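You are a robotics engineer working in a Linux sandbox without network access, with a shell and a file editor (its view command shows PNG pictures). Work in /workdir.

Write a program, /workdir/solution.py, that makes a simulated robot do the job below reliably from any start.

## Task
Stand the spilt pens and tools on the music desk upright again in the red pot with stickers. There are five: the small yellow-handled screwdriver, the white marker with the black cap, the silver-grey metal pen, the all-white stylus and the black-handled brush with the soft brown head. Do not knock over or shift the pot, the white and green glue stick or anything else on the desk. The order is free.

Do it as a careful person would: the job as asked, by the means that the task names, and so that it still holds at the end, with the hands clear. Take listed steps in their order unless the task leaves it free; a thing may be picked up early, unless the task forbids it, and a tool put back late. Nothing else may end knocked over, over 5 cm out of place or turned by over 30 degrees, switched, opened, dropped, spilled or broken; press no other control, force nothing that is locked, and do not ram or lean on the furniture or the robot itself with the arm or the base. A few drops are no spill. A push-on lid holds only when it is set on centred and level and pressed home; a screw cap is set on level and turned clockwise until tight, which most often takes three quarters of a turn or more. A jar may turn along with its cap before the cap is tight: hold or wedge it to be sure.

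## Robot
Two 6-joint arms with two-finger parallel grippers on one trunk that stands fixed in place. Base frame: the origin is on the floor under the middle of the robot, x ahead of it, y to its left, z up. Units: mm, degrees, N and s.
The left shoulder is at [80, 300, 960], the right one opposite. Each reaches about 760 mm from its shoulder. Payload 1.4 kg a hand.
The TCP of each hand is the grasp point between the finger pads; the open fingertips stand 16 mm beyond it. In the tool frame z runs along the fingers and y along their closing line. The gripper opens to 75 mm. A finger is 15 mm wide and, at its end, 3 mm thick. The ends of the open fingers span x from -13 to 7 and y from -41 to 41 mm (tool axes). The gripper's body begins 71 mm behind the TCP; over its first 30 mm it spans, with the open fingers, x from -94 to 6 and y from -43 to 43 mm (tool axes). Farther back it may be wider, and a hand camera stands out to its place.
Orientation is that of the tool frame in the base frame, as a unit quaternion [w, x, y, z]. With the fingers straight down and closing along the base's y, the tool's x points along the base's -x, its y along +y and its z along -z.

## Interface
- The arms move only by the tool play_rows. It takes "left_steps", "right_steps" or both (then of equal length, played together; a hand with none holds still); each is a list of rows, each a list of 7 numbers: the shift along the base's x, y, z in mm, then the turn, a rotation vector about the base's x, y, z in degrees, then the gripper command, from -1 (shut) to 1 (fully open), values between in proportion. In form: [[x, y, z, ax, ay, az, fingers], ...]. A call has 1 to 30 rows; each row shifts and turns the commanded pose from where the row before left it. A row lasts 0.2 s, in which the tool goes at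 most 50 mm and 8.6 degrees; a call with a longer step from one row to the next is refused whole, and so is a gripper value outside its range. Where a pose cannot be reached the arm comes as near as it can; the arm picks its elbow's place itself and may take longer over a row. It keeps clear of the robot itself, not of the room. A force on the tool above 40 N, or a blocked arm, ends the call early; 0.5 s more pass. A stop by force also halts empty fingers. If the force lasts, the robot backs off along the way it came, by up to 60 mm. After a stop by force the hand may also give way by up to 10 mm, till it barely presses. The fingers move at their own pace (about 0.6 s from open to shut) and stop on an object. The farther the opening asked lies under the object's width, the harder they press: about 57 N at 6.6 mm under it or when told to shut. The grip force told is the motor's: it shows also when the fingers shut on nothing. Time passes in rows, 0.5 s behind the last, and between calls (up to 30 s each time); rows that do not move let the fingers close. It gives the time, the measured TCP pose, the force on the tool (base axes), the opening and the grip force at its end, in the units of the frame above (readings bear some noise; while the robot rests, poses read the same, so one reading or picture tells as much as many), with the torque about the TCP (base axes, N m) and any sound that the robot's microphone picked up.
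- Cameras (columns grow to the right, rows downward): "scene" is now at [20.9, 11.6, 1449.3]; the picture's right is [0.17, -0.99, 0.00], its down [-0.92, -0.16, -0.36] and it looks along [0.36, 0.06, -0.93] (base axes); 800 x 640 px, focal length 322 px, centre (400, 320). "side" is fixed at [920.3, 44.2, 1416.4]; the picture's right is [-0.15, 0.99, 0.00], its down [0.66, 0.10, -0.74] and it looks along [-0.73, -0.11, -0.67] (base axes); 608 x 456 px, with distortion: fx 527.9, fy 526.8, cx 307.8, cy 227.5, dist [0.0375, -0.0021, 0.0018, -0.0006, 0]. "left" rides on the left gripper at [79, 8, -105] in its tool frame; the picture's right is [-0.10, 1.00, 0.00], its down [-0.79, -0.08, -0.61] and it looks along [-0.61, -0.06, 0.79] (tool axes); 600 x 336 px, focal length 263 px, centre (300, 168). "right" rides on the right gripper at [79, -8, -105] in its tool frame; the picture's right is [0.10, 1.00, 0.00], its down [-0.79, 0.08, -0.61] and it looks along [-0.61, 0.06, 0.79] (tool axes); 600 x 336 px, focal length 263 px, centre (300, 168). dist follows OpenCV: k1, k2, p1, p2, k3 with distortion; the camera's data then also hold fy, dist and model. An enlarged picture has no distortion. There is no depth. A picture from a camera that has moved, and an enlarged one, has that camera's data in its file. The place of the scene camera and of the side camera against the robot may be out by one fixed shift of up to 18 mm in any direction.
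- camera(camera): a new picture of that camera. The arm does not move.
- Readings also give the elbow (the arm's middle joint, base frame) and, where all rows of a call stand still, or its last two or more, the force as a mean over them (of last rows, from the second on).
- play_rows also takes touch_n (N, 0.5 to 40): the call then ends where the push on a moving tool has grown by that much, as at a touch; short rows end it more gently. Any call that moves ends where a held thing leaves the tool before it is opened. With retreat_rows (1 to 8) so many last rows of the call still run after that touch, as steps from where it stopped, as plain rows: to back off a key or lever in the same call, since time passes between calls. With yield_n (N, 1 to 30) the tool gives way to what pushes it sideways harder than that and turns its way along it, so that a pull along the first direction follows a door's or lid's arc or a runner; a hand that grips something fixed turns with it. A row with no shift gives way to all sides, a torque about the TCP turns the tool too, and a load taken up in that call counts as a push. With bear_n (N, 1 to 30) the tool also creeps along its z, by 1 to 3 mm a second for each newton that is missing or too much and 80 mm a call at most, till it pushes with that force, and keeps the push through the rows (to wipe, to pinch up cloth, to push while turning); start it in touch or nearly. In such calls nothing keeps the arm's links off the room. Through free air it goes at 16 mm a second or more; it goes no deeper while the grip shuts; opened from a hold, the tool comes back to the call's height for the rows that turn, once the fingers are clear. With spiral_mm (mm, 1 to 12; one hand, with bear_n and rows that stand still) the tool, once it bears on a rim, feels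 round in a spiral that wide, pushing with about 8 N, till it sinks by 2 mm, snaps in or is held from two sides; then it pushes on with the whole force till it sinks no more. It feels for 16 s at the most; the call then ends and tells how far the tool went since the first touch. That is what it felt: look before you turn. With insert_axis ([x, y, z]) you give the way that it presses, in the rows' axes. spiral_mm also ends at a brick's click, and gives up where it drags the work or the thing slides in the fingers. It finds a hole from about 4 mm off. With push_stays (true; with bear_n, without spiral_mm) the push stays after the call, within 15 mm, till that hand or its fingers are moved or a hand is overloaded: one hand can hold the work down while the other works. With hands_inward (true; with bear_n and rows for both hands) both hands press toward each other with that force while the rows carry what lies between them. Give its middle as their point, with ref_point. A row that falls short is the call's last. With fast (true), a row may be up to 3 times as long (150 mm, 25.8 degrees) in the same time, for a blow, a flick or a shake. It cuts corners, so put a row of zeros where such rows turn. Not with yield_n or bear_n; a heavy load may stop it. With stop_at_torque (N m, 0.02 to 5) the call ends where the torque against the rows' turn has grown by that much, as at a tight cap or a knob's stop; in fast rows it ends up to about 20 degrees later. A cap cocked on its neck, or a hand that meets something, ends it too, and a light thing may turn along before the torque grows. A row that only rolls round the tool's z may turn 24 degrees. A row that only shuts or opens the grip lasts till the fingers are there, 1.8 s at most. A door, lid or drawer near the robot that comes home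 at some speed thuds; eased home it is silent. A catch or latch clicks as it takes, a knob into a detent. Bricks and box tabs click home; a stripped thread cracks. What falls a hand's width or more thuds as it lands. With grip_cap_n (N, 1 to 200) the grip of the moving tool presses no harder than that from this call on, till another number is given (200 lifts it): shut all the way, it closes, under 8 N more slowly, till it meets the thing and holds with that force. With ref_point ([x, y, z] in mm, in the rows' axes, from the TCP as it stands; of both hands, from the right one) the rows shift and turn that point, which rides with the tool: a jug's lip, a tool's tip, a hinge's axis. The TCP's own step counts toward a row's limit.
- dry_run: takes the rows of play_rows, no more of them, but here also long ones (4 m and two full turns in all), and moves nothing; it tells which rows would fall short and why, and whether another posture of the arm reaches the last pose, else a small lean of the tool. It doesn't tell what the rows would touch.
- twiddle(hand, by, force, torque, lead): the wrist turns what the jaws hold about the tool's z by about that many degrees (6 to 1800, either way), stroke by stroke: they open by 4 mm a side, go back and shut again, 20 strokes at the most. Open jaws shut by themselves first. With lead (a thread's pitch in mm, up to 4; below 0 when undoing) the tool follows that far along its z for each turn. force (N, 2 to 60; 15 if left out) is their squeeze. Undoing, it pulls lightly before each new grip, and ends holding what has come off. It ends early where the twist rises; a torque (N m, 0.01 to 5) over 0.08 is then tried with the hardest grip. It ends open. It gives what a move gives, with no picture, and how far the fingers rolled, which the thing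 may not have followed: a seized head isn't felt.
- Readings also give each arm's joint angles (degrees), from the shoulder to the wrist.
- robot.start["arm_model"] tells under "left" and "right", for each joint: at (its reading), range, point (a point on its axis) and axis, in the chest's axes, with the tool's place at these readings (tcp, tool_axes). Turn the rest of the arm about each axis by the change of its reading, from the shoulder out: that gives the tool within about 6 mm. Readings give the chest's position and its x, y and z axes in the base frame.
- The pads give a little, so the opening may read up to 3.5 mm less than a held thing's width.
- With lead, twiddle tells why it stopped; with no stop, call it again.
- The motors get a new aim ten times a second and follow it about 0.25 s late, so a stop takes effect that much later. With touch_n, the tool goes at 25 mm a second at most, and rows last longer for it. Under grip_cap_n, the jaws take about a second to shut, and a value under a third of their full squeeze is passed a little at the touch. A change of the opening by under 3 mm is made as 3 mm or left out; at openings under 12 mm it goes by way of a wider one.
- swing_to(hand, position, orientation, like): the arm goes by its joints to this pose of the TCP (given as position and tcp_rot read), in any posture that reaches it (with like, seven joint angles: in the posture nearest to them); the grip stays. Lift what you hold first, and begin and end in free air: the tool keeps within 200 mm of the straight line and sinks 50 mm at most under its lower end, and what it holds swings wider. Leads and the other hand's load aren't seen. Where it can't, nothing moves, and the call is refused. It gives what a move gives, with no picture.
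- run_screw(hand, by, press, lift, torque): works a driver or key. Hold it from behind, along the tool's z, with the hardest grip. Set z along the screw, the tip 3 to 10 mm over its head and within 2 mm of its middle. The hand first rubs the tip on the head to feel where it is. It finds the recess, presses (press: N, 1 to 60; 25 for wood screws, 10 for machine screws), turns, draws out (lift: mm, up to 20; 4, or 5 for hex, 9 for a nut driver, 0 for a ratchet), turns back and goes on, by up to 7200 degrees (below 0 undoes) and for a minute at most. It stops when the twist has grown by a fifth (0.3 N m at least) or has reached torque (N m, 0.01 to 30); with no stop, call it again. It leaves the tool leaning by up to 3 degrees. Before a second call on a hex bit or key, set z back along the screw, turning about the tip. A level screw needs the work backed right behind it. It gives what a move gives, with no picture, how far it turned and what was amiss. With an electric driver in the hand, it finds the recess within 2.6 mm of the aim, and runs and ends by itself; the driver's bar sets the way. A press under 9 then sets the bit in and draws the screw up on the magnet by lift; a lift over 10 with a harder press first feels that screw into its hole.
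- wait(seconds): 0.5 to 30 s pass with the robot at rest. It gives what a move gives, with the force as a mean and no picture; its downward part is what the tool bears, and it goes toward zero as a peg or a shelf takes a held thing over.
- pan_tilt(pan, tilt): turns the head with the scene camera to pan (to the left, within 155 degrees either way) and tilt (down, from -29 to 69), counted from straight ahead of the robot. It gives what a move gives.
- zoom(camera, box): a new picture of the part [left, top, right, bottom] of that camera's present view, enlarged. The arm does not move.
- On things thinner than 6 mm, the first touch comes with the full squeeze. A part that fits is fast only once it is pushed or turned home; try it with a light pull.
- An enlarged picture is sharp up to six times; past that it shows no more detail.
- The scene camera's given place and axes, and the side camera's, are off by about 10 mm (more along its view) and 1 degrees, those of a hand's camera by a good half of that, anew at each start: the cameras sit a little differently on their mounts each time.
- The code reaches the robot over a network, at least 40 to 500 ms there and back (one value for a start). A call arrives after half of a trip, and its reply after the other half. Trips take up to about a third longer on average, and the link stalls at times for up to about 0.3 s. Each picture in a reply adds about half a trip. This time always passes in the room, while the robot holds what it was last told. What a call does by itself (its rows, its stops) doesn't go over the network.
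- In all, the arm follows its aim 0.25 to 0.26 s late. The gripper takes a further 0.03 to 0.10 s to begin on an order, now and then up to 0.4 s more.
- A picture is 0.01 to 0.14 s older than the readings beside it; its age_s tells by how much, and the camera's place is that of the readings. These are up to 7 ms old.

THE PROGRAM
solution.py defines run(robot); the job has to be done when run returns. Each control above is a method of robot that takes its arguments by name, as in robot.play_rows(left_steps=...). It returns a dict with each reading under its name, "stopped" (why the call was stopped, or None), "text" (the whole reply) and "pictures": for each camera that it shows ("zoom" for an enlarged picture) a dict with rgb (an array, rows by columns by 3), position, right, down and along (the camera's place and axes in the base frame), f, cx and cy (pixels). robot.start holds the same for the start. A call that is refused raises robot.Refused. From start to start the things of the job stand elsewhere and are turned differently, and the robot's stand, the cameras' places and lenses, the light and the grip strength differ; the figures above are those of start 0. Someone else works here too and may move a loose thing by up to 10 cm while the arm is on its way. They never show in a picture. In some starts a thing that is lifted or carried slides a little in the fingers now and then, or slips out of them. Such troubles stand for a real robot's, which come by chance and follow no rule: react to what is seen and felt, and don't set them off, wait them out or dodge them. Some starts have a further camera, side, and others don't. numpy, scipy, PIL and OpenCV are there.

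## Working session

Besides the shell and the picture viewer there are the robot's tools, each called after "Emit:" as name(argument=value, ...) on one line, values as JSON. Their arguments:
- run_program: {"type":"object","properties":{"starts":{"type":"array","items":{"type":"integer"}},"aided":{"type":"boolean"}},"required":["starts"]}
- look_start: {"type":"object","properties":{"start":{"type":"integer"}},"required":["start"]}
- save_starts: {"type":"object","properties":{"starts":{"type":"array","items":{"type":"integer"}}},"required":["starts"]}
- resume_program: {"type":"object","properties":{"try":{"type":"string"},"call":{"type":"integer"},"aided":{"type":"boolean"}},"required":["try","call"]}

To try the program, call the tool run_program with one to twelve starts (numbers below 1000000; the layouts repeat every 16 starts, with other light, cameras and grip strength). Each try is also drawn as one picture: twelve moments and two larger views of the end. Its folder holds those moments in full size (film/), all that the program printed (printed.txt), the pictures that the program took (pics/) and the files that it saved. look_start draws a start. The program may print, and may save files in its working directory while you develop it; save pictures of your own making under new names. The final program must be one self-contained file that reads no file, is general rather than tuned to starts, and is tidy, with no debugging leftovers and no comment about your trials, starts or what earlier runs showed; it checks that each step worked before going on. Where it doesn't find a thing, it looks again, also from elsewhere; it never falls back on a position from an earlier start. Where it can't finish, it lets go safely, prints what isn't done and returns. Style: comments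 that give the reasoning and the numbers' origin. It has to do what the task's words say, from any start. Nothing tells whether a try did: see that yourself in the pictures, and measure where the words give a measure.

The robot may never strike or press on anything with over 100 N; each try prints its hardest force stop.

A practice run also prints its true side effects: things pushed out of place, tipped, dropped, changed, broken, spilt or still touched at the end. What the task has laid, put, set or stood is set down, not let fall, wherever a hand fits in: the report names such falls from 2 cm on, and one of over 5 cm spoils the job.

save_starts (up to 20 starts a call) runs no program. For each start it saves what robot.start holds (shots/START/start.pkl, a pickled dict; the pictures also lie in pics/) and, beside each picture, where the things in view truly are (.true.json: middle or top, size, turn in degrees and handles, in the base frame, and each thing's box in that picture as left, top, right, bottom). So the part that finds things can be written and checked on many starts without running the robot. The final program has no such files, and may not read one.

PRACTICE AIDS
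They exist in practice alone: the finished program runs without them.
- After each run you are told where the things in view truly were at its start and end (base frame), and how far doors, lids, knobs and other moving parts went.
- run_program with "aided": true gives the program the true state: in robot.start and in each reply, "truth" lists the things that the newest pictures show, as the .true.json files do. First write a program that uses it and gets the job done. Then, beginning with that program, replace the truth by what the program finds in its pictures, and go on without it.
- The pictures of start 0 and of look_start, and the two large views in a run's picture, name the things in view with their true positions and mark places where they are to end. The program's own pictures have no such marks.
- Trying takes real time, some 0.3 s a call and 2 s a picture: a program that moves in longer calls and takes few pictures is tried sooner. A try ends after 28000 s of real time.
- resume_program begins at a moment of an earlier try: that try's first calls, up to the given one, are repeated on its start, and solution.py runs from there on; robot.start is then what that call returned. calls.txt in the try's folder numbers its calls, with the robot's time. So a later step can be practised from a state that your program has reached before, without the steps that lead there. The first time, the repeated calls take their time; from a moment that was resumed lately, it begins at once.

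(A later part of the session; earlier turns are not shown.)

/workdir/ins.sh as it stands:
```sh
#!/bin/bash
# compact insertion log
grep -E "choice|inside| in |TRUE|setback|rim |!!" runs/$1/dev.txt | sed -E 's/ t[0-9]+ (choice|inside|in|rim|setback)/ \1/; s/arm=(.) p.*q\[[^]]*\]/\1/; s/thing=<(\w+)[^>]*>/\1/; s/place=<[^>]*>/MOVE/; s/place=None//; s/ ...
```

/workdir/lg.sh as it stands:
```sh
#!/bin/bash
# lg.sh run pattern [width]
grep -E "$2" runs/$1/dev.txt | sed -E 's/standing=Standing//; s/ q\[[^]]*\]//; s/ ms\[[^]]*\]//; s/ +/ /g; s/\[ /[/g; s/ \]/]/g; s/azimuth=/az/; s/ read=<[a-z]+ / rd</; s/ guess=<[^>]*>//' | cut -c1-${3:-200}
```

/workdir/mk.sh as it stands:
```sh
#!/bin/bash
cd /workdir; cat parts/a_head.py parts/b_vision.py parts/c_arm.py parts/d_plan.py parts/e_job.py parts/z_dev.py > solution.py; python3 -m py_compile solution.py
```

```bash
cd /workdir && for s in 51 42 48 54; do echo == $s; ./ins.sh 020_start$s 760 | sed -E 's/#[0-9]+ rim d[0-9]+ best=\[[^]]*\] //g'; done
```

```text
== 51
 POT 381,-112 |
#16 choice marke <l f0 at123 a10 r0 p6> merit=1.03 | marke 0,5 t12 f903 | marke 12,2 t12 f903 | marke -1,3 t12 f786 |fit=0.83 |#50 inside error=[-1.3 -1.4 0.] over=31.62 sag=-0.59 l | marke -7,4 t12 f755 |#56 in d014 l short=6.92 place=0  | marke 12,-1 t28 f753 |
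#62 choice metal <r f0 at127 a10 r0 p10> merit=1.33 | pen -3,12 t19 f896 | pen 29,-1 t19 f897 | marke 14,4 t27 f753; pen 18,3 t19 f798 |#94 in d023 r short=51.16 place=1 touched=True | pen 12,-18 t19 f769 |fit=0.74 |#109 inside error=[-8.8 -4.7 0.] over=2.87 sag=13.48 r | POT 380,-114; marke 14,3 t27 f753; pen 8,-19 t19 f765 |#112 in d025 r short=5.27 place=4  | marke 7,4 t31 f753; pen 19,-14 t24 f753 |
#118 choice stylu <r f0 at119 a10 r8 p10> merit=1.03 | stylu -7,9 t20 f902 | stylu 20,-1 t20 f902 | stylu 2,-9 t20 f781 |fit=0.64 |#150 inside error=[12. 5.7 0.] over=21.10 sag=15.70 r | stylu 4,-9 t20 f758 |#155 in d035 r short=3.80 place=2  | stylu 9,-7 t22 f752 |
#161 choice brush <r f1 at55 a-25 r0 p10> MOVE merit=0.80 | brush -19,127 t86 f807 |
#186 choice screw <r f1 at24 a10 r0 p9> MOVE merit=0.63 |#191 setback trouble=the right arm stopped: it fell short r |
#197 choice brush <r f0 at112 a10 r0 p10> merit=1.06 | brush 0,14 t8 f898 | brush 18,-9 t8 f894 | brush 5,-6 t8 f789; marke 8,-1 t32 f753; stylu 8,-10 t20 f752 |fit=0.77 |#233 inside error=[4.2 2.7 0.] over=37.59 sag=14.26 r | brush 2,-5 t8 f752; marke 7,-9 t31 f753; pen 16,-21 t21 f753; stylu 2,-23 t26 f752 |#240 in d054 r short=5.39 place=3  | brush 2,2 t20 f749; marke 7,-5 t32 f753; pen 16,-18 t25 f753 |
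#246 choice screw <r f0 at70 a0 r0 p9> MOVE merit=0.48 |#251 setback trouble=the right arm stopped: it fell short r | brush 1,2 t20 f748; POT 396,-107; marke 7,-5 t32 f753; pen 15,-17 t25 f753; stylu 1,-22 t27 f752 |
#257 choice screw <l f1 at12 a10 r8 p10> MOVE merit=0.59 | screw -128,45 t89 f803 |
#283 choice screw <r f0 at116 a10 r0 p10> merit=1.08 | screw 0,13 t16 f901 | screw 25,-2 t17 f898 | brush 1,-1 t20 f748; POT 405,-109; screw 12,-1 t14 f826; marke 8,-7 t31 f753; pen 15,-17 t25 f753; stylu 1,-24 t25 f752 |#313 in d071 r short=74.69 place=4 touched=True | screw -8,-7 t18 f787 |fit=0.57 |#327 inside error=[1.1 -4.9 0.] over=26.43 sag=13.84 r | brush 2,-2 t19 f749; POT 407,-111; screw -13,-6 t17 f761; marke 9,-6 t31 f754; pen 16,-17 t26 f754; stylu 2,-24 t27 f753 |#332 in d073 r short=5.83 place=2  | brush 1,-1 t18 f748; POT 416,-116; screw -14,0 t18 f752; marke 9,-6 t30 f753; pen 15,-16 t25 f753; stylu 2,-23 t26 f752 |

== 42
 POT 460,-94 |
#16 choice screw <l f1 at48 a10 r0 p9> MOVE merit=0.96 | screw -70,86 t90 f816 |
#43 choice screw <l f0 at116 a20 r0 p10> merit=1.16 | screw -2,-9 t15 f906 | screw 14,-2 t15 f909 | screw 0,6 t15 f795 |fit=0.78 |#75 inside error=[5.4 -7.9 0.] over=36.10 sag=2.44 l | screw -3,5 t15 f758 |#82 in d018 l short=5.40 place=0  | screw -2,-6 t32 f752 |
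#88 choice stylu <r f0 at119 a10 r-8 p10> merit=1.15 | stylu 0,7 t15 f896 | stylu 20,4 t14 f898 | screw -3,-9 t32 f751; stylu 4,0 t14 f779 |fit=0.86 |#120 inside error=[-8.3 3.8 0.] over=23.82 sag=7.59 r | stylu -5,1 t15 f754 |#125 in d028 r short=4.22 place=1  | screw -1,-8 t32 f751; stylu 4,5 t33 f751 |
#131 choice metal <r f1 at127 a-10 r0 p6> merit=0.71 | pen 11,8 t20 f896 | pen 30,1 t20 f898 | screw 1,2 t33 f751; pen 10,-7 t20 f771; stylu 4,12 t32 f752 |fit=0.92 |#167 inside error=[-1.6 5.4 0.] over=15.33 sag=8.61 r | pen 7,-8 t20 f753 |#171 in d040 r short=4.13 place=2  | pen 10,-11 t30 f753 |
#177 choice marke <l f0 at58 a10 r0 p10> MOVE merit=1.06 | marke -142,92 t90 f815 |
#204 choice marke <r f1 at123 a10 r0 p10> merit=1.22 | marke 2,8 t14 f902 | marke 27,3 t14 f897 | POT 464,-93; screw 1,-2 t33 f750; marke 8,5 t14 f778; pen 9,-13 t30 f753; stylu 11,18 t28 f752 |fit=0.91 |#236 inside error=[-5.1 3.2 0.] over=22.23 sag=7.80 r | screw 1,-5 t33 f750; marke 3,5 t14 f755; pen 9,-15 t29 f753; stylu 11,16 t29 f751 |#241 in d055 r short=4.83 place=3  | marke 3,8 t27 f753 |
#247 choice brush <l f1 at79 a-10 r0 p10> MOVE merit=0.80 | brush -88,191 t90 f817 |
#274 choice brush <l f0 at112 a20 r0 p10> merit=0.97 | brush 8,0 t7 f897 | brush 18,4 t6 f900 | brush 16,-5 t6 f788; screw 1,-1 t33 f751; pen 14,-22 t24 f753 |fit=0.69 |#304 inside error=[3.2 1.2 0.] over=32.52 sag=2.69 l | brush 12,-6 t6 f756; POT 465,-94; screw 1,2 t33 f750; marke 3,14 t26 f753; pen 20,-18 t21 f754; stylu 11,20 t27 f752 |#310 in d070 l short=6.12 place=4  | brush 4,-13 t31 f751; POT 470,-93; screw 0,3 t33 f750; marke 1,15 t26 f753; pen 20,-15 t24 f754; stylu 10,20 t27 f752 |

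== 48
 POT 535,-97 |
#16 choice screw <r f0 at116 a10 r0 p10> merit=1.12 | screw -14,-2 t16 f917 | screw 2,3 t15 f918 | screw -18,-2 t16 f805 |fit=0.86 |#48 inside error=[14.5 -1.4 0.] over=42.81 sag=-7.41 r | POT 534,-97; screw -16,-4 t16 f763 |#55 in d013 r short=6.81 place=0  | screw 1,-2 t33 f750 |
#61 choice stylu <r f0 at119 a10 r0 p10> merit=1.20 | stylu -8,-8 t16 f902 | stylu 12,0 t16 f906 | stylu -9,1 t16 f789 |fit=0.77 |#92 inside error=[-9.6 -2.2 0.] over=24.07 sag=-9.32 r | stylu -16,0 t15 f766 |#97 in d023 r short=6.47 place=1  | screw 3,-5 t31 f750; stylu -6,-15 t31 f751 |
#103 choice metal <l f0 at127 a10 r0 p6> merit=0.90 | pen -4,-6 t13 f920 | pen -1,-4 t12 f920 | pen -16,-4 t12 f793 |fit=0.83 |#138 inside error=[8.7 -7.6 0.] over=21.62 sag=-4.00 l | pen -15,-7 t12 f771; stylu -5,-13 t31 f751 |#143 in d034 l short=5.72 place=2  | pen -5,-26 t23 f754 |
#149 choice marke <l f0 at123 a0 r0 p10> merit=1.08 | marke 8,-5 t16 f908 | marke 12,-6 t16 f903 | marke -2,4 t16 f783 |fit=0.86 |#183 inside error=[-1.5 2.8 0.] over=15.39 sag=-2.85 l | marke -4,6 t15 f768 |#187 in d044 l short=6.39 place=3  | marke -8,-5 t28 f753 |
#193 choice brush <r f0 at112 a20 r8 p10> merit=0.96 | brush 6,-2 t10 f892 | brush 14,-6 t9 f896 | brush 1,-15 t9 f790; screw 2,-4 t32 f750; marke -17,-6 t28 f753; pen -16,-26 t16 f754; stylu -12,-16 t28 f752 |fit=0.64 |#225 inside error=[10.1 5.6 0.] over=37.62 sag=-7.26 r | brush 1,-16 t9 f753; screw 2,-2 t32 f750; marke -15,-7 t30 f753; pen -12,-27 t19 f754; stylu -10,-15 t29 f752 |#232 in d054 r short=6.32 place=4  | brush 13,-13 t31 f752; POT 531,-99; screw 4,3 t31 f751; marke -12,-8 t30 f753; pen -6,-28 t21 f754; stylu -5,-15 t31 f751 |

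== 54
 POT 565,-102 |
#16 choice screw <r f0 at116 a10 r0 p10> merit=1.15 | screw -7,4 t16 f892 | screw 24,2 t15 f897 | screw 4,-4 t16 f780 |fit=0.86 |#48 inside error=[-14.7 -0.5 0.] over=17.94 sag=12.20 r | screw -6,-5 t16 f761 |#52 in d013 r short=4.24 place=0  | screw 2,-2 t33 f751 |
#58 choice stylu <r f1 at119 a10 r-8 p10> merit=1.19 | stylu -6,10 t15 f903 | stylu 17,7 t15 f903 | stylu -4,4 t15 f783 |fit=0.83 |#89 inside error=[-11.4 0.4 0.] over=18.41 sag=11.42 r | stylu -15,5 t15 f762 |#93 in d023 r short=3.61 place=1  | screw 3,-5 t32 f751; stylu 3,12 t32 f752 |
#99 choice marke <l f0 at123 a10 r0 p6> merit=0.94 | marke -5,0 t15 f898 | marke 16,-6 t14 f900 | screw 8,-7 t30 f751; marke 3,-5 t14 f778 |fit=0.75 |#133 inside error=[-12.4 3.8 0.] over=20.64 sag=6.36 l | screw 6,-9 t31 f751; marke -5,-3 t14 f755 |#137 in d033 l short=4.04 place=2  | marke 6,5 t27 f753; stylu 2,15 t31 f752 |
#143 choice metal <l f0 at127 a10 r0 p10> merit=1.22 |#149 setback trouble=it is no longer under the fingers l |
#155 choice metal <l f1 at127 a10 r0 p10> merit=1.22 | !! play_rows stopped in row 8 (left hand): the held thing left the tool; the commanded pose is now the measured one [] |#170 setback trouble=the left arm stopped: stopped in row 8 (left hand): the held thing left the tool; the commanded pose is now the measured one l |
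#176 choice metal <r f1 at127 a0 r-8 p10> merit=1.14 | pen 8,12 t14 f901 | pen 23,3 t14 f903 | POT 568,-100; screw 6,-12 t30 f751; marke 7,1 t27 f753; pen 6,5 t14 f776; stylu 8,21 t27 f752 |fit=0.90 |#208 inside error=[1.3 5.4 0.] over=16.67 sag=11.74 r | marke 6,1 t32 f753; pen 5,9 t14 f760; stylu 7,23 t26 f752 |#212 in d051 r short=6.17 place=3  | pen 3,11 t27 f753 |
#218 choice brush <l f1 at67 a-10 r0 p10> MOVE merit=0.67 | brush -101,135 t89 f813 |
#245 choice brush <r f0 at112 a20 r0 p10> merit=0.97 | brush -4,14 t16 f895 | brush 22,4 t16 f902 | brush 10,4 t6 f894 | brush 22,-8 t15 f899 | brush 21,1 t19 f903 | brush 24,3 t19 f901 |#272 setback trouble=its lower end does not settle over the pot r |
#284 choice brush <r f0 at112 a20 r8 p10> merit=0.66 | brush -8,13 t14 f897 | brush 24,-6 t25 f907 | brush 12,-14 t24 f797 |fit=0.68 |#314 inside error=[11.4 10.8 0.] over=37.37 sag=11.00 r | brush 14,-15 t25 f760; screw 4,-6 t32 f752; marke 5,6 t32 f754; pen 0,14 t25 f753; stylu 5,26 t24 f752 |#321 in d077 r short=7.57 place=4  | brush 14,-18 t26 f750 |
```

```bash
cd /workdir && ./lg.sh 020_start51 "." 250 | awk '/^#246 .*choice/{f=1} /^#257/{f=0} f' | grep -v -E "glue|lying" ; sed -n 247,256p runs/020_start51/calls.txt;  ./lg.sh 020_start54 "." 250 | awk '/^#245 .*choice/{f=1} /^#322/{f=0} f' | grep -E "held|TRUE|grip|lift"; python3 mont.py 020_start51 55 57 58 70 71 73 -w 640 -n 3
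```

```text
#246 t439 choice thing=<screw foot[172.7 -122. 756.] b-0.3 z0.00> grip=<r f0 at70 a0 r0 p9> place=<screw foot[214. -86. 756.] b45.0 z0.00> merit=0.48
#249 t454 stray stray=0.00
#249 t454 hover d057 arm=r p[233.5 -118.7 835.6] gap68.4 thing=<screw foot[176. -131.8 756.] b5.4 z0.00> score=0.79
#251 t458 setback trouble=the right arm stopped: it fell short arm=r p[265.2 -110.7 812.5] gap68.1
 TRUE brush 1,2 t20 f748; POT 396,-107; marke 7,-5 t32 f753; pen 15,-17 t25 f753; stylu 1,-22 t27 f752
247 449.8 s play_rows
248 454.5 s play_rows
249 454.9 s camera
250 456.4 s play_rows
251 457.8 s play_rows
252 459.2 s wait
253 460.4 s play_rows
254 461.7 s play_rows
255 465.9 s play_rows
256 466.2 s zoom
#245 t424 choice thing=<brush foot[554. -0.7 762.] b149.2 z0.00> grip=<r f0 at112 a20 r0 p10> place=None merit=0.97
#258 t450 gripped arm=r p[443.8 60.5 775.3] gap20.9 desk_z=7.66 aside=4.25
#259 t453 lifted arm=r p[443.9 60.9 847.5] gap20.9 at=107.08
 TRUE brush -4,14 t16 f895
#261 t460 held best=[-7.3 11.1 1.5] fit=0.93
 TRUE brush 22,4 t16 f902
#263 t462 held best=[7.1 14.2 12.1] fit=0.84
 TRUE brush 10,4 t6 f894
#265 t468 held best=[-7.7 19.3 -11.1] fit=0.96
 TRUE brush 22,-8 t15 f899
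#267 t473 held best=[-18.4 5.8 -8.8] fit=0.91
 TRUE brush 21,1 t19 f903
#269 t475 held best=[-8.8 6.9 6.1] fit=0.81
 TRUE brush 24,3 t19 f901
#271 t477 held best=[-2.7 9.1 9.7] fit=0.76
#284 t505 choice thing=<brush foot[551.3 5.5 762.] b148.3 z0.00> grip=<r f0 at112 a20 r8 p10> place=None merit=0.66
#297 t531 gripped arm=r p[431.5 60.8 775.1] gap24.3 desk_z=9.26 aside=2.80
#298 t534 lifted arm=r p[429.7 59. 842.8] gap24.3 at=112.50
 TRUE brush -8,13 t14 f897
#300 t540 held best=[-9.3 12.9 -1.] fit=0.96
 TRUE brush 24,-6 t25 f907
#302 t543 held best=[2.3 14.5 6.9] fit=0.52
 TRUE brush 12,-14 t24 f797
 TRUE brush 14,-15 t25 f760; screw 4,-6 t32 f752; marke 5,6 t32 f754; pen 0,14 t25 f753; stylu 5,26 t24 f752
 TRUE brush 14,-18 t26 f750
```

View /workdir/v.png

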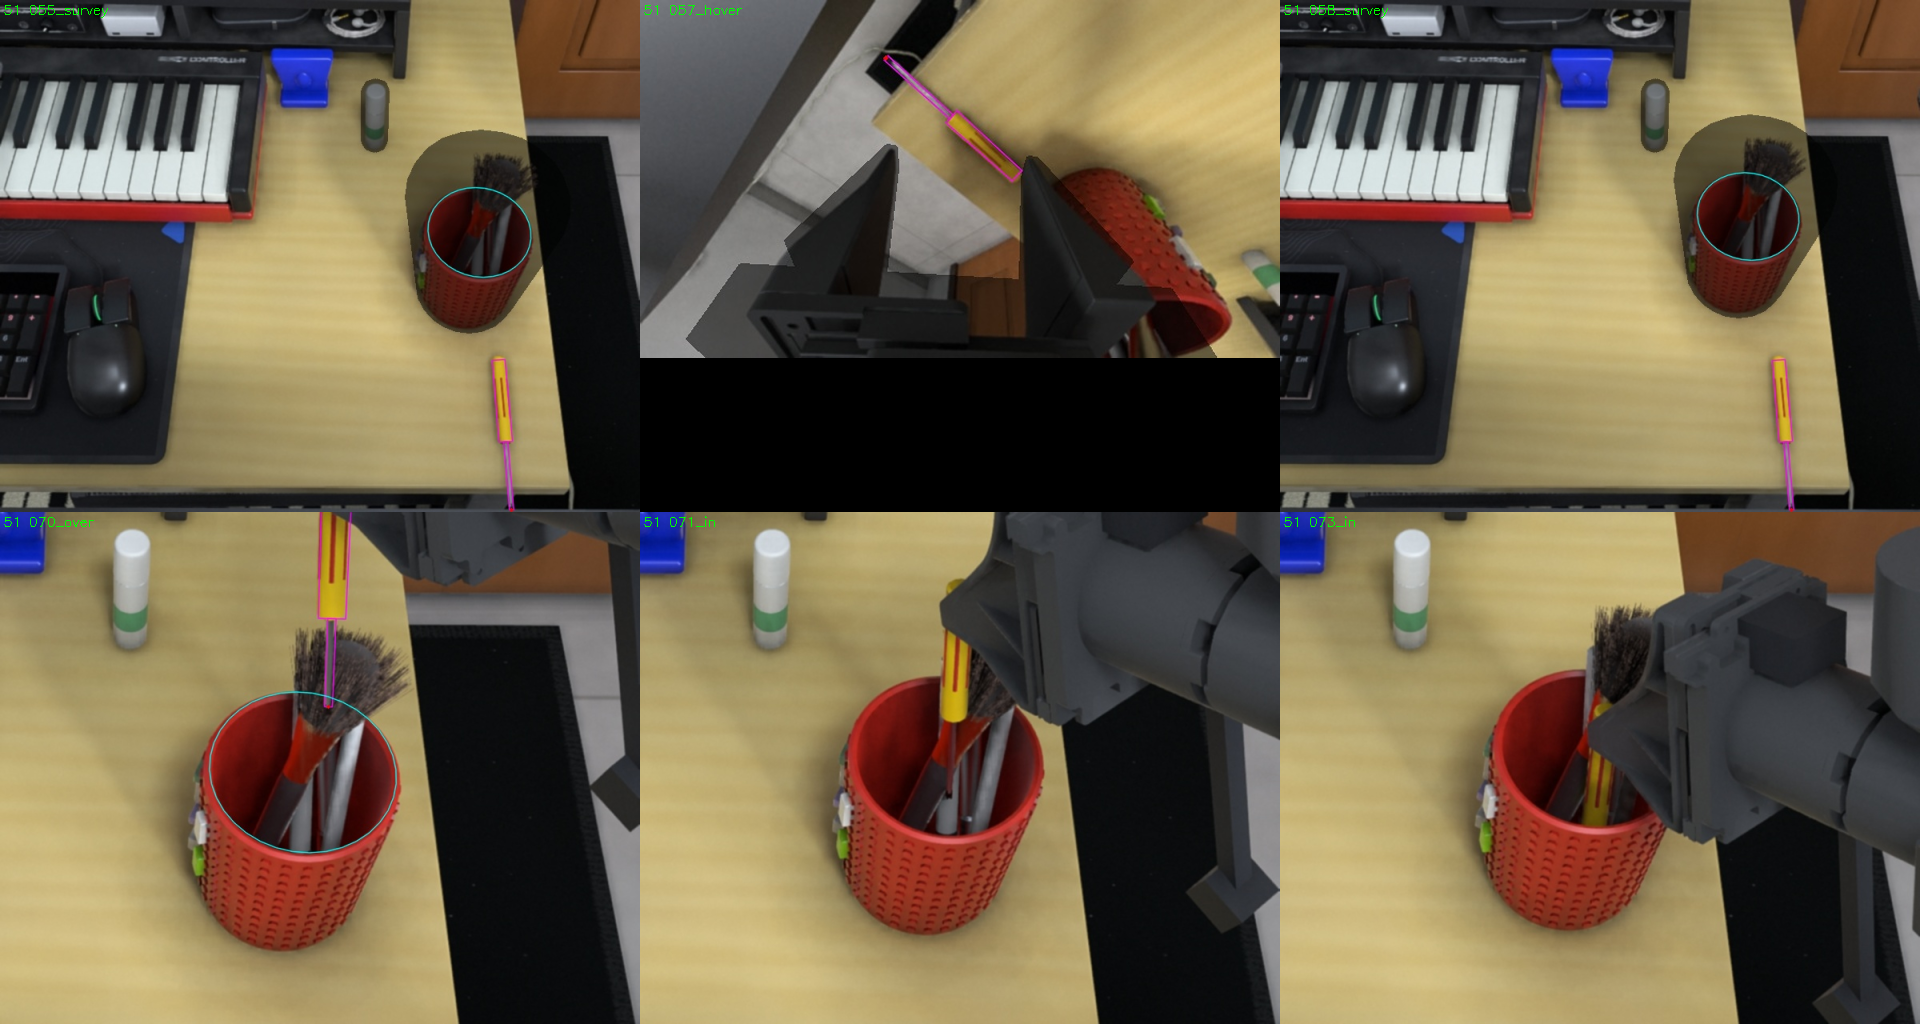

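```bash
cd /workdir && python3 mont.py 020_start54 $(grep -E "^#(26[1-9]|271) .* over " runs/020_start54/dev.txt | grep -o " d0[0-9]*" | sed 's/ d0*//') -w 420 -n 6; cat > solution.py <<'EOF'
import numpy as np
def run(robot):
    t = robot.start["text"]; print([l for l in t.splitlines() if l.startswith("right") and ("reach" in l or "posit" in l or "rot" in l or "angles" in l)])
    r = robot.dry_run(right_steps=[[0,0,10,0,0,0,0.8]]); print({k: v for k, v in r.items() if k != "truth"})
    for step in ([-10,0,0],[0,-10,0],[0,0,-10],[-20,-15,-16],[0,0,-40]):
        r = robot.dry_run(right_steps=[step+[0,0,0,0.8]])
        print(step, r["text"][:150])
    print({k: v for k, v in r.items() if k != "truth"})
EOF
```

```text
(no output)
```

View /workdir/v.png

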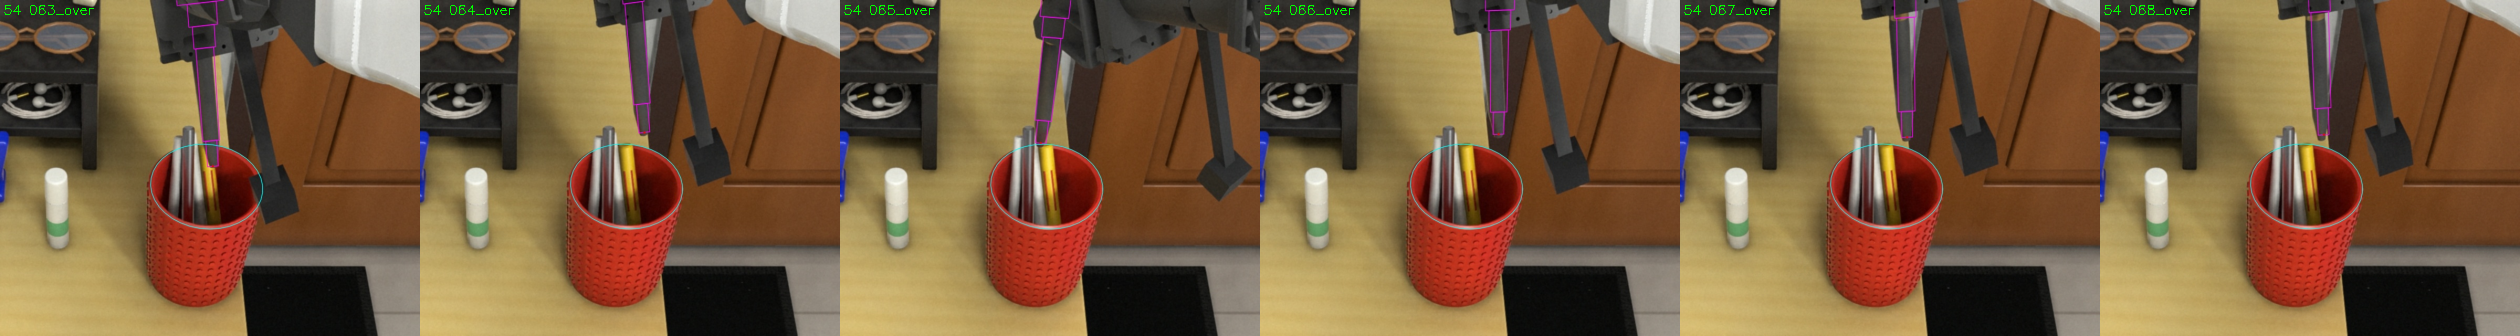

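Emit:
resume_program(try="020_start51", call=251)

```text
start 51: the program ran to its end; ended at 460 s after 6 calls; force stops 0; side effects: pen pot is still touched; picture: runs/021_start51/film.png
truly, at the start (base frame, mm): make-up brush middle [491.0, 29.0, 766.0], turned -169.0 degrees; pen pot middle [381.0, -112.0, 805.0], turned 158.0 degrees; small screwdriver middle [245.0, -140.0, 756.0], turned -90.0 degrees; fine marker middle [270.0, 60.0, 756.0], turned -90.0 degrees; steel pen middle [247.0, 35.0, 755.0], turned -90.0 degrees; stylus middle [243.0, -17.0, 754.0], turned -90.0 degrees; keypad star key middle [352.0, 293.0, 777.0], slid to -0.0 (shut 0.0, open 4.0); keypad slash key middle [352.0, 311.0, 777.0], slid to -0.0 (shut 0.0, open 4.0); keypad minus key middle [352.0, 274.0, 777.0], slid to -0.0 (shut 0.0, open 4.0); keypad number-lock key middle [352.0, 330.0, 777.0], slid to -0.0 (shut 0.0, open 4.0); pause key middle [379.0, 354.0, 777.0], slid to -0.0 (shut 0.0, open 4.0); keypad nine key middle [333.0, 293.0, 777.0], slid to -0.0 (shut 0.0, open 4.0); keypad eight key middle [333.0, 312.0, 777.0], slid to -0.0 (shut 0.0, open 4.0); page-up key middle [352.0, 354.0, 777.0], slid to -0.0 (shut 0.0, open 4.0); keypad seven key middle [333.0, 331.0, 777.0], slid to -0.0 (shut 0.0, open 4.0); scroll key middle [379.0, 373.0, 777.0], slid to -0.0 (shut 0.0, open 4.0)
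truly, at the end (base frame, mm): make-up brush middle [397.0, -105.0, 835.0], turned -33.0 degrees; pen pot middle [395.0, -107.0, 805.0], turned 157.0 degrees; small screwdriver middle [245.0, -140.0, 756.0], turned -90.0 degrees; fine marker middle [403.0, -112.0, 817.0], turned -109.0 degrees; steel pen middle [411.0, -125.0, 823.0], turned -45.0 degrees; stylus middle [397.0, -129.0, 815.0], turned -50.0 degrees; keypad slash key middle [352.0, 311.0, 777.0], slid to -0.0 (shut 0.0, open 4.0); keypad star key middle [352.0, 293.0, 777.0], slid to -0.0 (shut 0.0, open 4.0); keypad number-lock key middle [352.0, 330.0, 777.0], slid to -0.0 (shut 0.0, open 4.0); keypad minus key middle [352.0, 274.0, 777.0], slid to -0.0 (shut 0.0, open 4.0); pause key middle [379.0, 354.0, 777.0], slid to -0.0 (shut 0.0, open 4.0); keypad eight key middle [333.0, 312.0, 777.0], slid to -0.0 (shut 0.0, open 4.0); keypad nine key middle [333.0, 293.0, 777.0], slid to -0.0 (shut 0.0, open 4.0); page-up key middle [352.0, 354.0, 777.0], slid to -0.0 (shut 0.0, open 4.0); keypad seven key middle [333.0, 331.0, 777.0], slid to -0.0 (shut 0.0, open 4.0); scroll key middle [379.0, 373.0, 777.0], slid to -0.0 (shut 0.0, open 4.0)
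truly, parts that move: keypad star key slides from 0 (shut) to 4 (open) mm: -0 at the start, -0 to -0 on the way, -0 at the end; keypad slash key slides from 0 (shut) to 4 (open) mm: -0 at the start, -0 to -0 on the way, -0 at the end; keypad minus key slides from 0 (shut) to 4 (open) mm: -0 at the start, -0 to -0 on the way, -0 at the end; keypad number-lock key slides from 0 (shut) to 4 (open) mm: -0 at the start, -0 to -0 on the way, -0 at the end; pause key slides from 0 (shut) to 4 (open) mm: -0 at the start, -0 to -0 on the way, -0 at the end; keypad nine key slides from 0 (shut) to 4 (open) mm: -0 at the start, -0 to -0 on the way, -0 at the end; keypad eight key slides from 0 (shut) to 4 (open) mm: -0 at the start, -0 to -0 on the way, -0 at the end; page-up key slides from 0 (shut) to 4 (open) mm: -0 at the start, -0 to -0 on the way, -0 at the end
['right_position: [265.2, -110.7, 812.5]', 'right_tcp_rot: [0.036, 0.34, 0.939, 0.041]', 'right_joint angles: [34.3, 11.4, 0.0, 133.5, 29.0, 90.6, 74.1]']
{'stopped': None, 'text': 'every row is in reach', 'every row is in reach': '', 'pictures': {}}
[-10, 0, 0] every row is in reach
[0, -10, 0] every row is in reach
[0, 0, -10] every row is in reach
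[-20, -15, -16] every row is in reach
[0, 0, -40] every row is in reach
{'stopped': None, 'text': 'every row is in reach', 'every row is in reach': '', 'pictures': {}}
```

```bash
cd /workdir && ./mk.sh && wc -l parts/*.py && cat parts/a_head.py && cat parts/c_arm.py
```

```text
  129 parts/a_head.py
  427 parts/b_vision.py
  216 parts/c_arm.py
  370 parts/d_plan.py
  423 parts/e_job.py
   34 parts/xbase.py
   63 parts/z_dev.py
 1662 total
"""Stand five spilt pens and tools upright in the red pot.

The head camera maps the desk.  For each thing a planner picks an arm and a
grip at the upper end that can be reached and is clear of everything, both on
the desk and over the pot; a thing that has no such grip is first laid down
where it has one.  The hand's camera steers the fingers onto the thing, the head
camera steers its lower end into the pot, and it is lowered to the pot's floor
before the fingers open.

Units are mm, degrees and N, in the base frame unless "tool" is said.
"""
from dataclasses import dataclass, replace
from itertools import product

import cv2
import numpy as np
from scipy.spatial.transform import Rotation

UP = np.array([0.0, 0.0, 1.0])

# Sizes of the desk and the things, measured in enlarged top views.
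DESK_Z = 750.0
POT_RIM_Z = DESK_Z + 110.0
POT_FLOOR_Z = DESK_Z + 4.0
POT_RADIUS = 44.0           # outside, at the rim; the wall is 4 mm thick
POT_FOOT_RADIUS = 40.0
GLUE_RADIUS = 10.0
GLUE_HEIGHT = 86.0


@dataclass(frozen=True)
class Kind:
    """A thing as a row of round parts, from the end that goes down to the top."""
    name: str
    parts: tuple            # (from, to, diameter, colour) each
    grip: float             # where it is held for the pot, from its lower end
    axis_z: float           # height of its axis over the desk as it lies
    either_way: bool        # whether it may stand on either end

    @property
    def length(self):
        return self.parts[-1][1]

    def diameter(self, at):
        return next((d for _, to, d, _ in self.parts if at <= to), self.parts[-1][2])

    def reversed(self):
        parts = tuple((self.length - b, self.length - a, d, c) for a, b, d, c in self.parts[::-1])
        return replace(self, parts=parts)


# The pot is 106 mm deep inside, so a grip 115 mm or more from the lower end
# keeps the fingers over the rim.  The brush is held at its ferrule, head up,
# and the screwdriver by its handle, blade down.
KINDS = (
    Kind("screwdriver", ((0, 56, 3.5, "plain"), (56, 130, 11.5, "yellow")), 116, 6.0, False),
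    Kind("marker", ((0, 47, 11.5, "dark"), (47, 140, 11, "white")), 123, 6.0, True),
    Kind("metal pen", ((0, 149, 9, "steel"),), 127, 5.0, True),
    Kind("stylus", ((0, 135, 9, "white"),), 119, 4.5, True),
    Kind("brush", ((0, 22, 8, "grey"), (22, 95, 12, "grey"), (95, 111, 14.5, "gold"), (111, 127, 19, "gold"),
                   (127, 145, 32, "dark"), (145, 173, 46, "dark")), 112, 12.0, False),
)


@dataclass(frozen=True)
class Thing:
    """A thing somewhere: its lower end, and the unit vector from there to its top."""
    kind: Kind
    foot: np.ndarray
    axis: np.ndarray

    def at(self, distance):
        return self.foot + np.multiply.outer(distance, self.axis)

    @property
    def middle(self):
        return self.at(self.kind.length / 2)

    @property
    def bearing(self):
        return bearing_of(self.axis)

    def reversed(self):
        return Thing(self.kind.reversed(), self.at(self.kind.length), -self.axis)

    def shifted(self, by):
        return replace(self, foot=self.foot + by)

    def balls(self):
        """Centres and radii of balls that fill it."""
        along = np.linspace(3, self.kind.length - 3, 20)
        return self.at(along), np.array([self.kind.diameter(s) / 2 for s in along])


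class Setback(Exception):
    """A step did not work out; the hand lets go safely and the desk is surveyed anew."""


def unit(v):
    return v / np.linalg.norm(v, axis=-1, keepdims=True)


def level(bearing):
    """Horizontal unit vectors, counted from straight ahead to the left."""
    a = np.radians(bearing)
    return np.stack([np.cos(a), np.sin(a), np.zeros_like(a)], axis=-1)


def bearing_of(v):
    return np.degrees(np.arctan2(v[..., 1], v[..., 0]))


def wrapped(angle):
    return (angle + 180.0) % 360.0 - 180.0


def turned(axis, angle):
    return Rotation.from_rotvec(np.radians(angle) * np.asarray(axis)).as_matrix()


def ramp(x, zero, one):
    return np.clip((x - zero) / (one - zero), 0.0, 1.0)


def grid(*axes):
    """All combinations of the given values, one a row."""
    return np.stack(np.meshgrid(*axes, indexing="ij"), axis=-1).reshape(-1, len(axes)).astype(float)


# --------------------------------------------------------------------------
# The arms
# --------------------------------------------------------------------------

# Link sizes, from robot.start["arm_model"].  Joints here: the arm's bearing,
# shoulder, elbow and wrist pitch, the wrist's swing to the left, and the roll.
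SHOULDER_OUT, SHOULDER_Z = 20.0, 960.0
UPPER_ARM, FOREARM, WRIST_LINK = 264.0, 252.2, 74.0
FOREARM_ZERO = -103.76                      # the forearm's pitch with shoulder and elbow at 0
WRIST_IN_TOOL = np.array([-45.0, 0.0, -166.0])
JOINT_LOW = np.array([-140.0, -88.0, 2.0, -88.0, -88.0, -118.0])
JOINT_HIGH = np.array([140.0, 118.0, 175.0, 88.0, 88.0, 118.0])
# What a plan keeps in hand at each joint, and of the reach, for the corrections that the cameras call for.
JOINT_MARGIN, REACH_MARGIN = np.array([3.0, 3.0, 3.0, 4.0, 4.0, 8.0]), 15.0
# Friction leaves each joint this far behind its command (from the readings after slow moves).
JOINT_LAG = np.array([0.18, 0.65, 0.52, 0.33, 0.33, 0.24])

FULL_GAP = 75.0
PAD_POINT = np.array([-1.0, 0.0, 10.0])     # tool: where the axis of a pen lies when the tips are on the desk
TIP_CORNER = np.array([5.0, 0.0, 16.0])     # tool: the corner of the shut fingers that their camera sees foremost


def hand_balls(gap):
    """Centres (tool frame) and radii of balls that cover the hand.

    A finger is a wedge: straight on the camera's side, sloping at 45 degrees
    on the other, and 3 mm thick at its end but 25 mm at its root.
    """
    finger = [(3, 14, 1.5), (-5, 14, 1.5), (4, 4, 2), (-12, 4, 2), (3, -8, 3), (-18, -8, 3), (0, -24, 7), (-27, -22, 7),
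              (-3, -44, 11), (-25, -44, 11), (-44, -40, 9), (-62, -54, 10), (-84, -60, 10)]
    balls = [(x, side * (gap / 2 + r), z, r) for x, z, r in finger for side in (-1, 1)]
    balls += [(x, y, -82, 16) for x, y in product((-80, -56, -32, -8), (-29, 0, 29))]      # body
    balls += [(-45, 0, -120, 33), (-45, 0, -155, 33), (-82, 0, -108, 20)]                  # motor
    balls += [(x, 0, -119, 12) for x in (10, 32, 54)] + [(89, 0, -119, 24)]                # camera on its rod
    balls = np.array(balls, float)
    return balls[:, :3], balls[:, 3]


class Arm:
    """One arm: its geometry, and moves that allow for the joints' friction."""

    def __init__(self, robot, side):
        self.robot, self.side = robot, side
        point = robot.start["arm_model"][side]["point"][0]
        self.base = np.array([point[0], point[1], SHOULDER_Z])
        self.read(robot.start)
        self.home = self.joints.copy()
        self.command = self.joints.copy()       # as far as it is known
        self.opening = FULL_GAP                 # as commanded
        self.load = None                        # the Thing it holds, in the tool frame
        self.camera_shift = np.zeros(3)         # tool: its camera's true place less the given one
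        self.map_shift = np.zeros(3)            # add to places on the head's map to get this arm's
        self.sag = 5.0                          # how much lower than read it truly is at the pot
        self.wood = None                        # the desk's colour in its camera

    def read(self, reply):
        w, x, y, z = reply[f"{self.side}_tcp_rot"]
        self.position = np.array(reply[f"{self.side}_position"], float)
        self.rotation = Rotation.from_quat([x, y, z, w]).as_matrix()
        self.gap = reply[f"{self.side}_finger_gap"]
        self.joints = self.solve(self.position, self.rotation)[0]

    def chain(self, joints):
        """TCP, tool axes, elbow, wrist joint and wrist motor for joint angles (..., 6)."""
        bearing, shoulder, elbow, pitch, swing, roll = (np.radians(joints[..., [n]]) for n in range(6))
        out = level(joints[..., 0])
        left = np.cross(UP, out)
        fore, link = shoulder + elbow + np.radians(FOREARM_ZERO), shoulder + elbow + pitch - np.pi / 2
        elbow_at = self.base + SHOULDER_OUT * out + UPPER_ARM * (np.sin(shoulder) * out + np.cos(shoulder) * UP)
        wrist_at = elbow_at + FOREARM * (np.cos(fore) * out - np.sin(fore) * UP)
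        link_axis = np.cos(link) * out - np.sin(link) * UP
        z = np.cos(swing) * link_axis + np.sin(swing) * left
        unrolled_y = np.cos(swing) * left - np.sin(swing) * link_axis
        unrolled_x = np.cross(unrolled_y, z)
        x = np.cos(roll) * unrolled_x + np.sin(roll) * unrolled_y
        rotation = np.stack([x, np.cross(z, x), z], axis=-1)
        centre = wrist_at + WRIST_LINK * link_axis
        return centre - rotation @ WRIST_IN_TOOL, rotation, elbow_at, wrist_at, centre - 45.0 * unrolled_x

    def solve(self, position, rotation):
        """Joint angles for TCP poses, and how many margins are left to the nearest limit (under 0: out of reach)."""
        centre = position + rotation @ WRIST_IN_TOOL - self.base
        bearing = bearing_of(centre)
        out = level(bearing)
        left = np.cross(UP, out)
        x, z = rotation[..., 0], rotation[..., 2]
        link = np.arctan2(-z[..., 2], (z * out).sum(-1))
        link = np.where(link < -np.pi / 2, link + 2 * np.pi, link)
        swing = np.arcsin(np.clip((z * left).sum(-1), -1, 1))
        link_axis = np.cos(link)[..., None] * out - np.sin(link)[..., None] * UP
        unrolled_y = np.cos(swing)[..., None] * left - np.sin(swing)[..., None] * link_axis
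        roll = np.arctan2((x * unrolled_y).sum(-1), (x * np.cross(unrolled_y, z)).sum(-1))
        wrist = centre - WRIST_LINK * link_axis - SHOULDER_OUT * out
        ahead, height = (wrist * out).sum(-1), wrist[..., 2]
        span = np.hypot(ahead, height)
        at_shoulder = np.arccos(np.clip((UPPER_ARM**2 + span**2 - FOREARM**2) / (2 * UPPER_ARM * span), -1, 1))
        at_elbow = np.arccos(np.clip((UPPER_ARM**2 + FOREARM**2 - span**2) / (2 * UPPER_ARM * FOREARM), -1, 1))
        shoulder = np.degrees(np.arctan2(ahead, height) - at_shoulder)
        elbow = 90.0 - FOREARM_ZERO - np.degrees(at_elbow)
        joints = np.stack([bearing, shoulder, elbow, np.degrees(link) + 90.0 - shoulder - elbow,
                           np.degrees(swing), np.degrees(roll)], axis=-1)
        spare = (np.minimum(joints - JOINT_LOW, JOINT_HIGH - joints) / JOINT_MARGIN).min(axis=-1)
        return joints, np.minimum(spare, (UPPER_ARM + FOREARM - span) / REACH_MARGIN)

    def balls(self, joints, gap, load=None):
        """Centres (..., n, 3) and radii of balls that cover the hand, what it holds, the wrist and the forearm."""
        position, rotation, elbow, wrist, motor = self.chain(joints)
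        centres, radii = hand_balls(gap)
        if load is not None:
            centres, radii = (np.concatenate(pair) for pair in zip((centres, radii), load.balls()))
        centres = position[..., None, :] + centres @ np.swapaxes(rotation, -1, -2)
        links = [motor, (motor + wrist) / 2] + [wrist + share * (elbow - wrist) for share in (0, 0.25, 0.5, 0.75, 1)]
        return (np.concatenate([centres, np.stack(links, axis=-2)], axis=-2),
                np.concatenate([radii, [42, 42, 45, 38, 38, 38, 50]]))

    def play(self, steps):
        rows = np.c_[steps, np.full(len(steps), 2.0 * self.opening / FULL_GAP - 1.0)].tolist()
        reply = self.robot.play_rows(**{f"{self.side}_steps": rows})
        self.read(reply)
        # Lag and a touch together leave the hand under 25 mm from its command.
        short = np.linalg.norm(self.chain(self.command)[0] - self.position) > 30.0
        if reply["stopped"] or short:
            self.command = self.joints.copy()
            raise Setback(f"the {self.side} arm stopped: {reply['stopped'] or 'it fell short'}")

    def follow(self, waypoints, pace=25.0, pressing=False):
        """Go through joint-space waypoints at up to pace mm a row.

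        Each joint is commanded past its waypoint by its lag, in the way that it
        is moving.  Afterwards the readings correct what is believed of the
        command, unless the hand may be pressing on something.
        """
        commands, before = [self.command], self.joints
        for joints in waypoints:
            lag = JOINT_LAG * np.clip((joints - before) / 0.12, -1.0, 1.0)
            goal, before = np.clip(joints + lag, JOINT_LOW, JOINT_HIGH), joints
            shifts, turns = (np.linalg.norm(v, axis=1).max() for v in self.steps(np.linspace(commands[-1], goal, 21)))
            count = int(np.ceil(20 * max(shifts / pace, turns / min(7.5, pace / 4), 0.01)))
            commands += list(np.linspace(commands[-1], goal, count + 1)[1:])
        for first in range(0, len(commands) - 1, 30):
            part = np.array(commands[first:first + 31])
            self.command = part[-1]
            self.play(np.hstack(self.steps(part)))
        if not pressing:
            excess = self.command - self.joints - lag
            slack = JOINT_LAG * 1.2 - abs(lag)
            self.command = self.command - 0.7 * (excess - np.clip(excess, -slack, slack))

    def steps(self, joints):
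        """The TCP's shifts and turns from each row of joint angles to the next."""
        positions, rotations = self.chain(joints)[:2]
        turns = Rotation.from_matrix(rotations[1:] @ np.swapaxes(rotations[:-1], 1, 2)).as_rotvec()
        return np.diff(positions, axis=0), np.degrees(turns)

    def line(self, position, rotation=None, pace=15.0, pressing=False):
        """Go straight to a pose."""
        rotation = self.rotation if rotation is None else rotation
        turn = Rotation.from_matrix(rotation @ self.rotation.T).as_rotvec()
        count = int(max(np.linalg.norm(position - self.position) / (0.9 * pace), np.degrees(np.linalg.norm(turn)) / 5)) + 1
        shares = np.linspace(0, 1, count + 1)[1:, None]
        joints, spare = self.solve(self.position + shares * (position - self.position),
                                   Rotation.from_rotvec(shares * turn).as_matrix() @ self.rotation)
        if spare[-1] < 0 or spare.min() < -0.5:
            raise Setback(f"the {self.side} arm cannot reach {position.round()}")
        self.follow(joints, pace, pressing)

    def withdraw(self, shift):
        """Shift the hand as nearly as its joints allow, without turning it more than they need."""
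        shares = np.linspace(0, 1, int(np.linalg.norm(shift) / 10.0) + 2)[1:, None]
        joints = self.solve(self.position + shares * shift, np.broadcast_to(self.rotation, (len(shares), 3, 3)))[0]
        self.follow(np.clip(joints, JOINT_LOW + 1.0, JOINT_HIGH - 1.0), pace=12.0)

    def lower(self, position, rotation, heights, way=UP):
        """Go down through some heights over a pose, until something bears the hand; then ease off.

        The joints are soft, about 0.7 N a mm, so a touch shows as the hand
        lagging behind, long before the force tells.  Friction alone may leave
        it up to 7 mm behind, but then it keeps sinking.  Gives whether it touched.
        """
        for height in heights:
            before = self.position[2]
            self.line(position + height * way, rotation, pace=9.0, pressing=True)
            lag, sunk = self.position[2] - (position[2] + height), before - self.position[2]
            note("down", lag=lag, sunk=sunk, height=height, arm=self)
            if lag > 9.0 or lag > max(4.5, 2.0 * sunk):
                self.follow([self.joints], pressing=True)
                return True
        return False

    def holds(self):
        return self.load is not None and self.gap > 3.0

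    def held(self):
        """The load where the readings have it."""
        return Thing(self.load.kind, self.position + self.rotation @ self.load.foot, self.rotation @ self.load.axis)

    def set_fingers(self, gap):
        self.opening = gap
        self.play(np.zeros((2, 6)))

    def look(self, at_desk=True):
        """A view from the hand's camera.  Where it is of the desk, the hand itself is marked as hidden."""
        picture = self.robot.camera(camera=self.side)["pictures"][self.side]
        view = View(picture, None if at_desk else self.wood)
        self.wood = view.wood
        view.origin = view.origin + self.rotation @ self.camera_shift
        if not at_desk:
            return view
        for side in (-1, 1):
            finger = [(x, side * (self.gap / 2 + y), z) for x, z, thick in
                      ((6, 17, 4), (-7, 17, 4), (7, -45, 23), (-60, -45, 23)) for y in (0, thick)]
            view.seen[view.outline(self.position + finger @ self.rotation.T, 2)] = 0
        view.seen[view.outline(self.position + grid((-94, 7), (-65, 65), (-55, -75)) @ self.rotation.T, 2)] = 0
        return view
```

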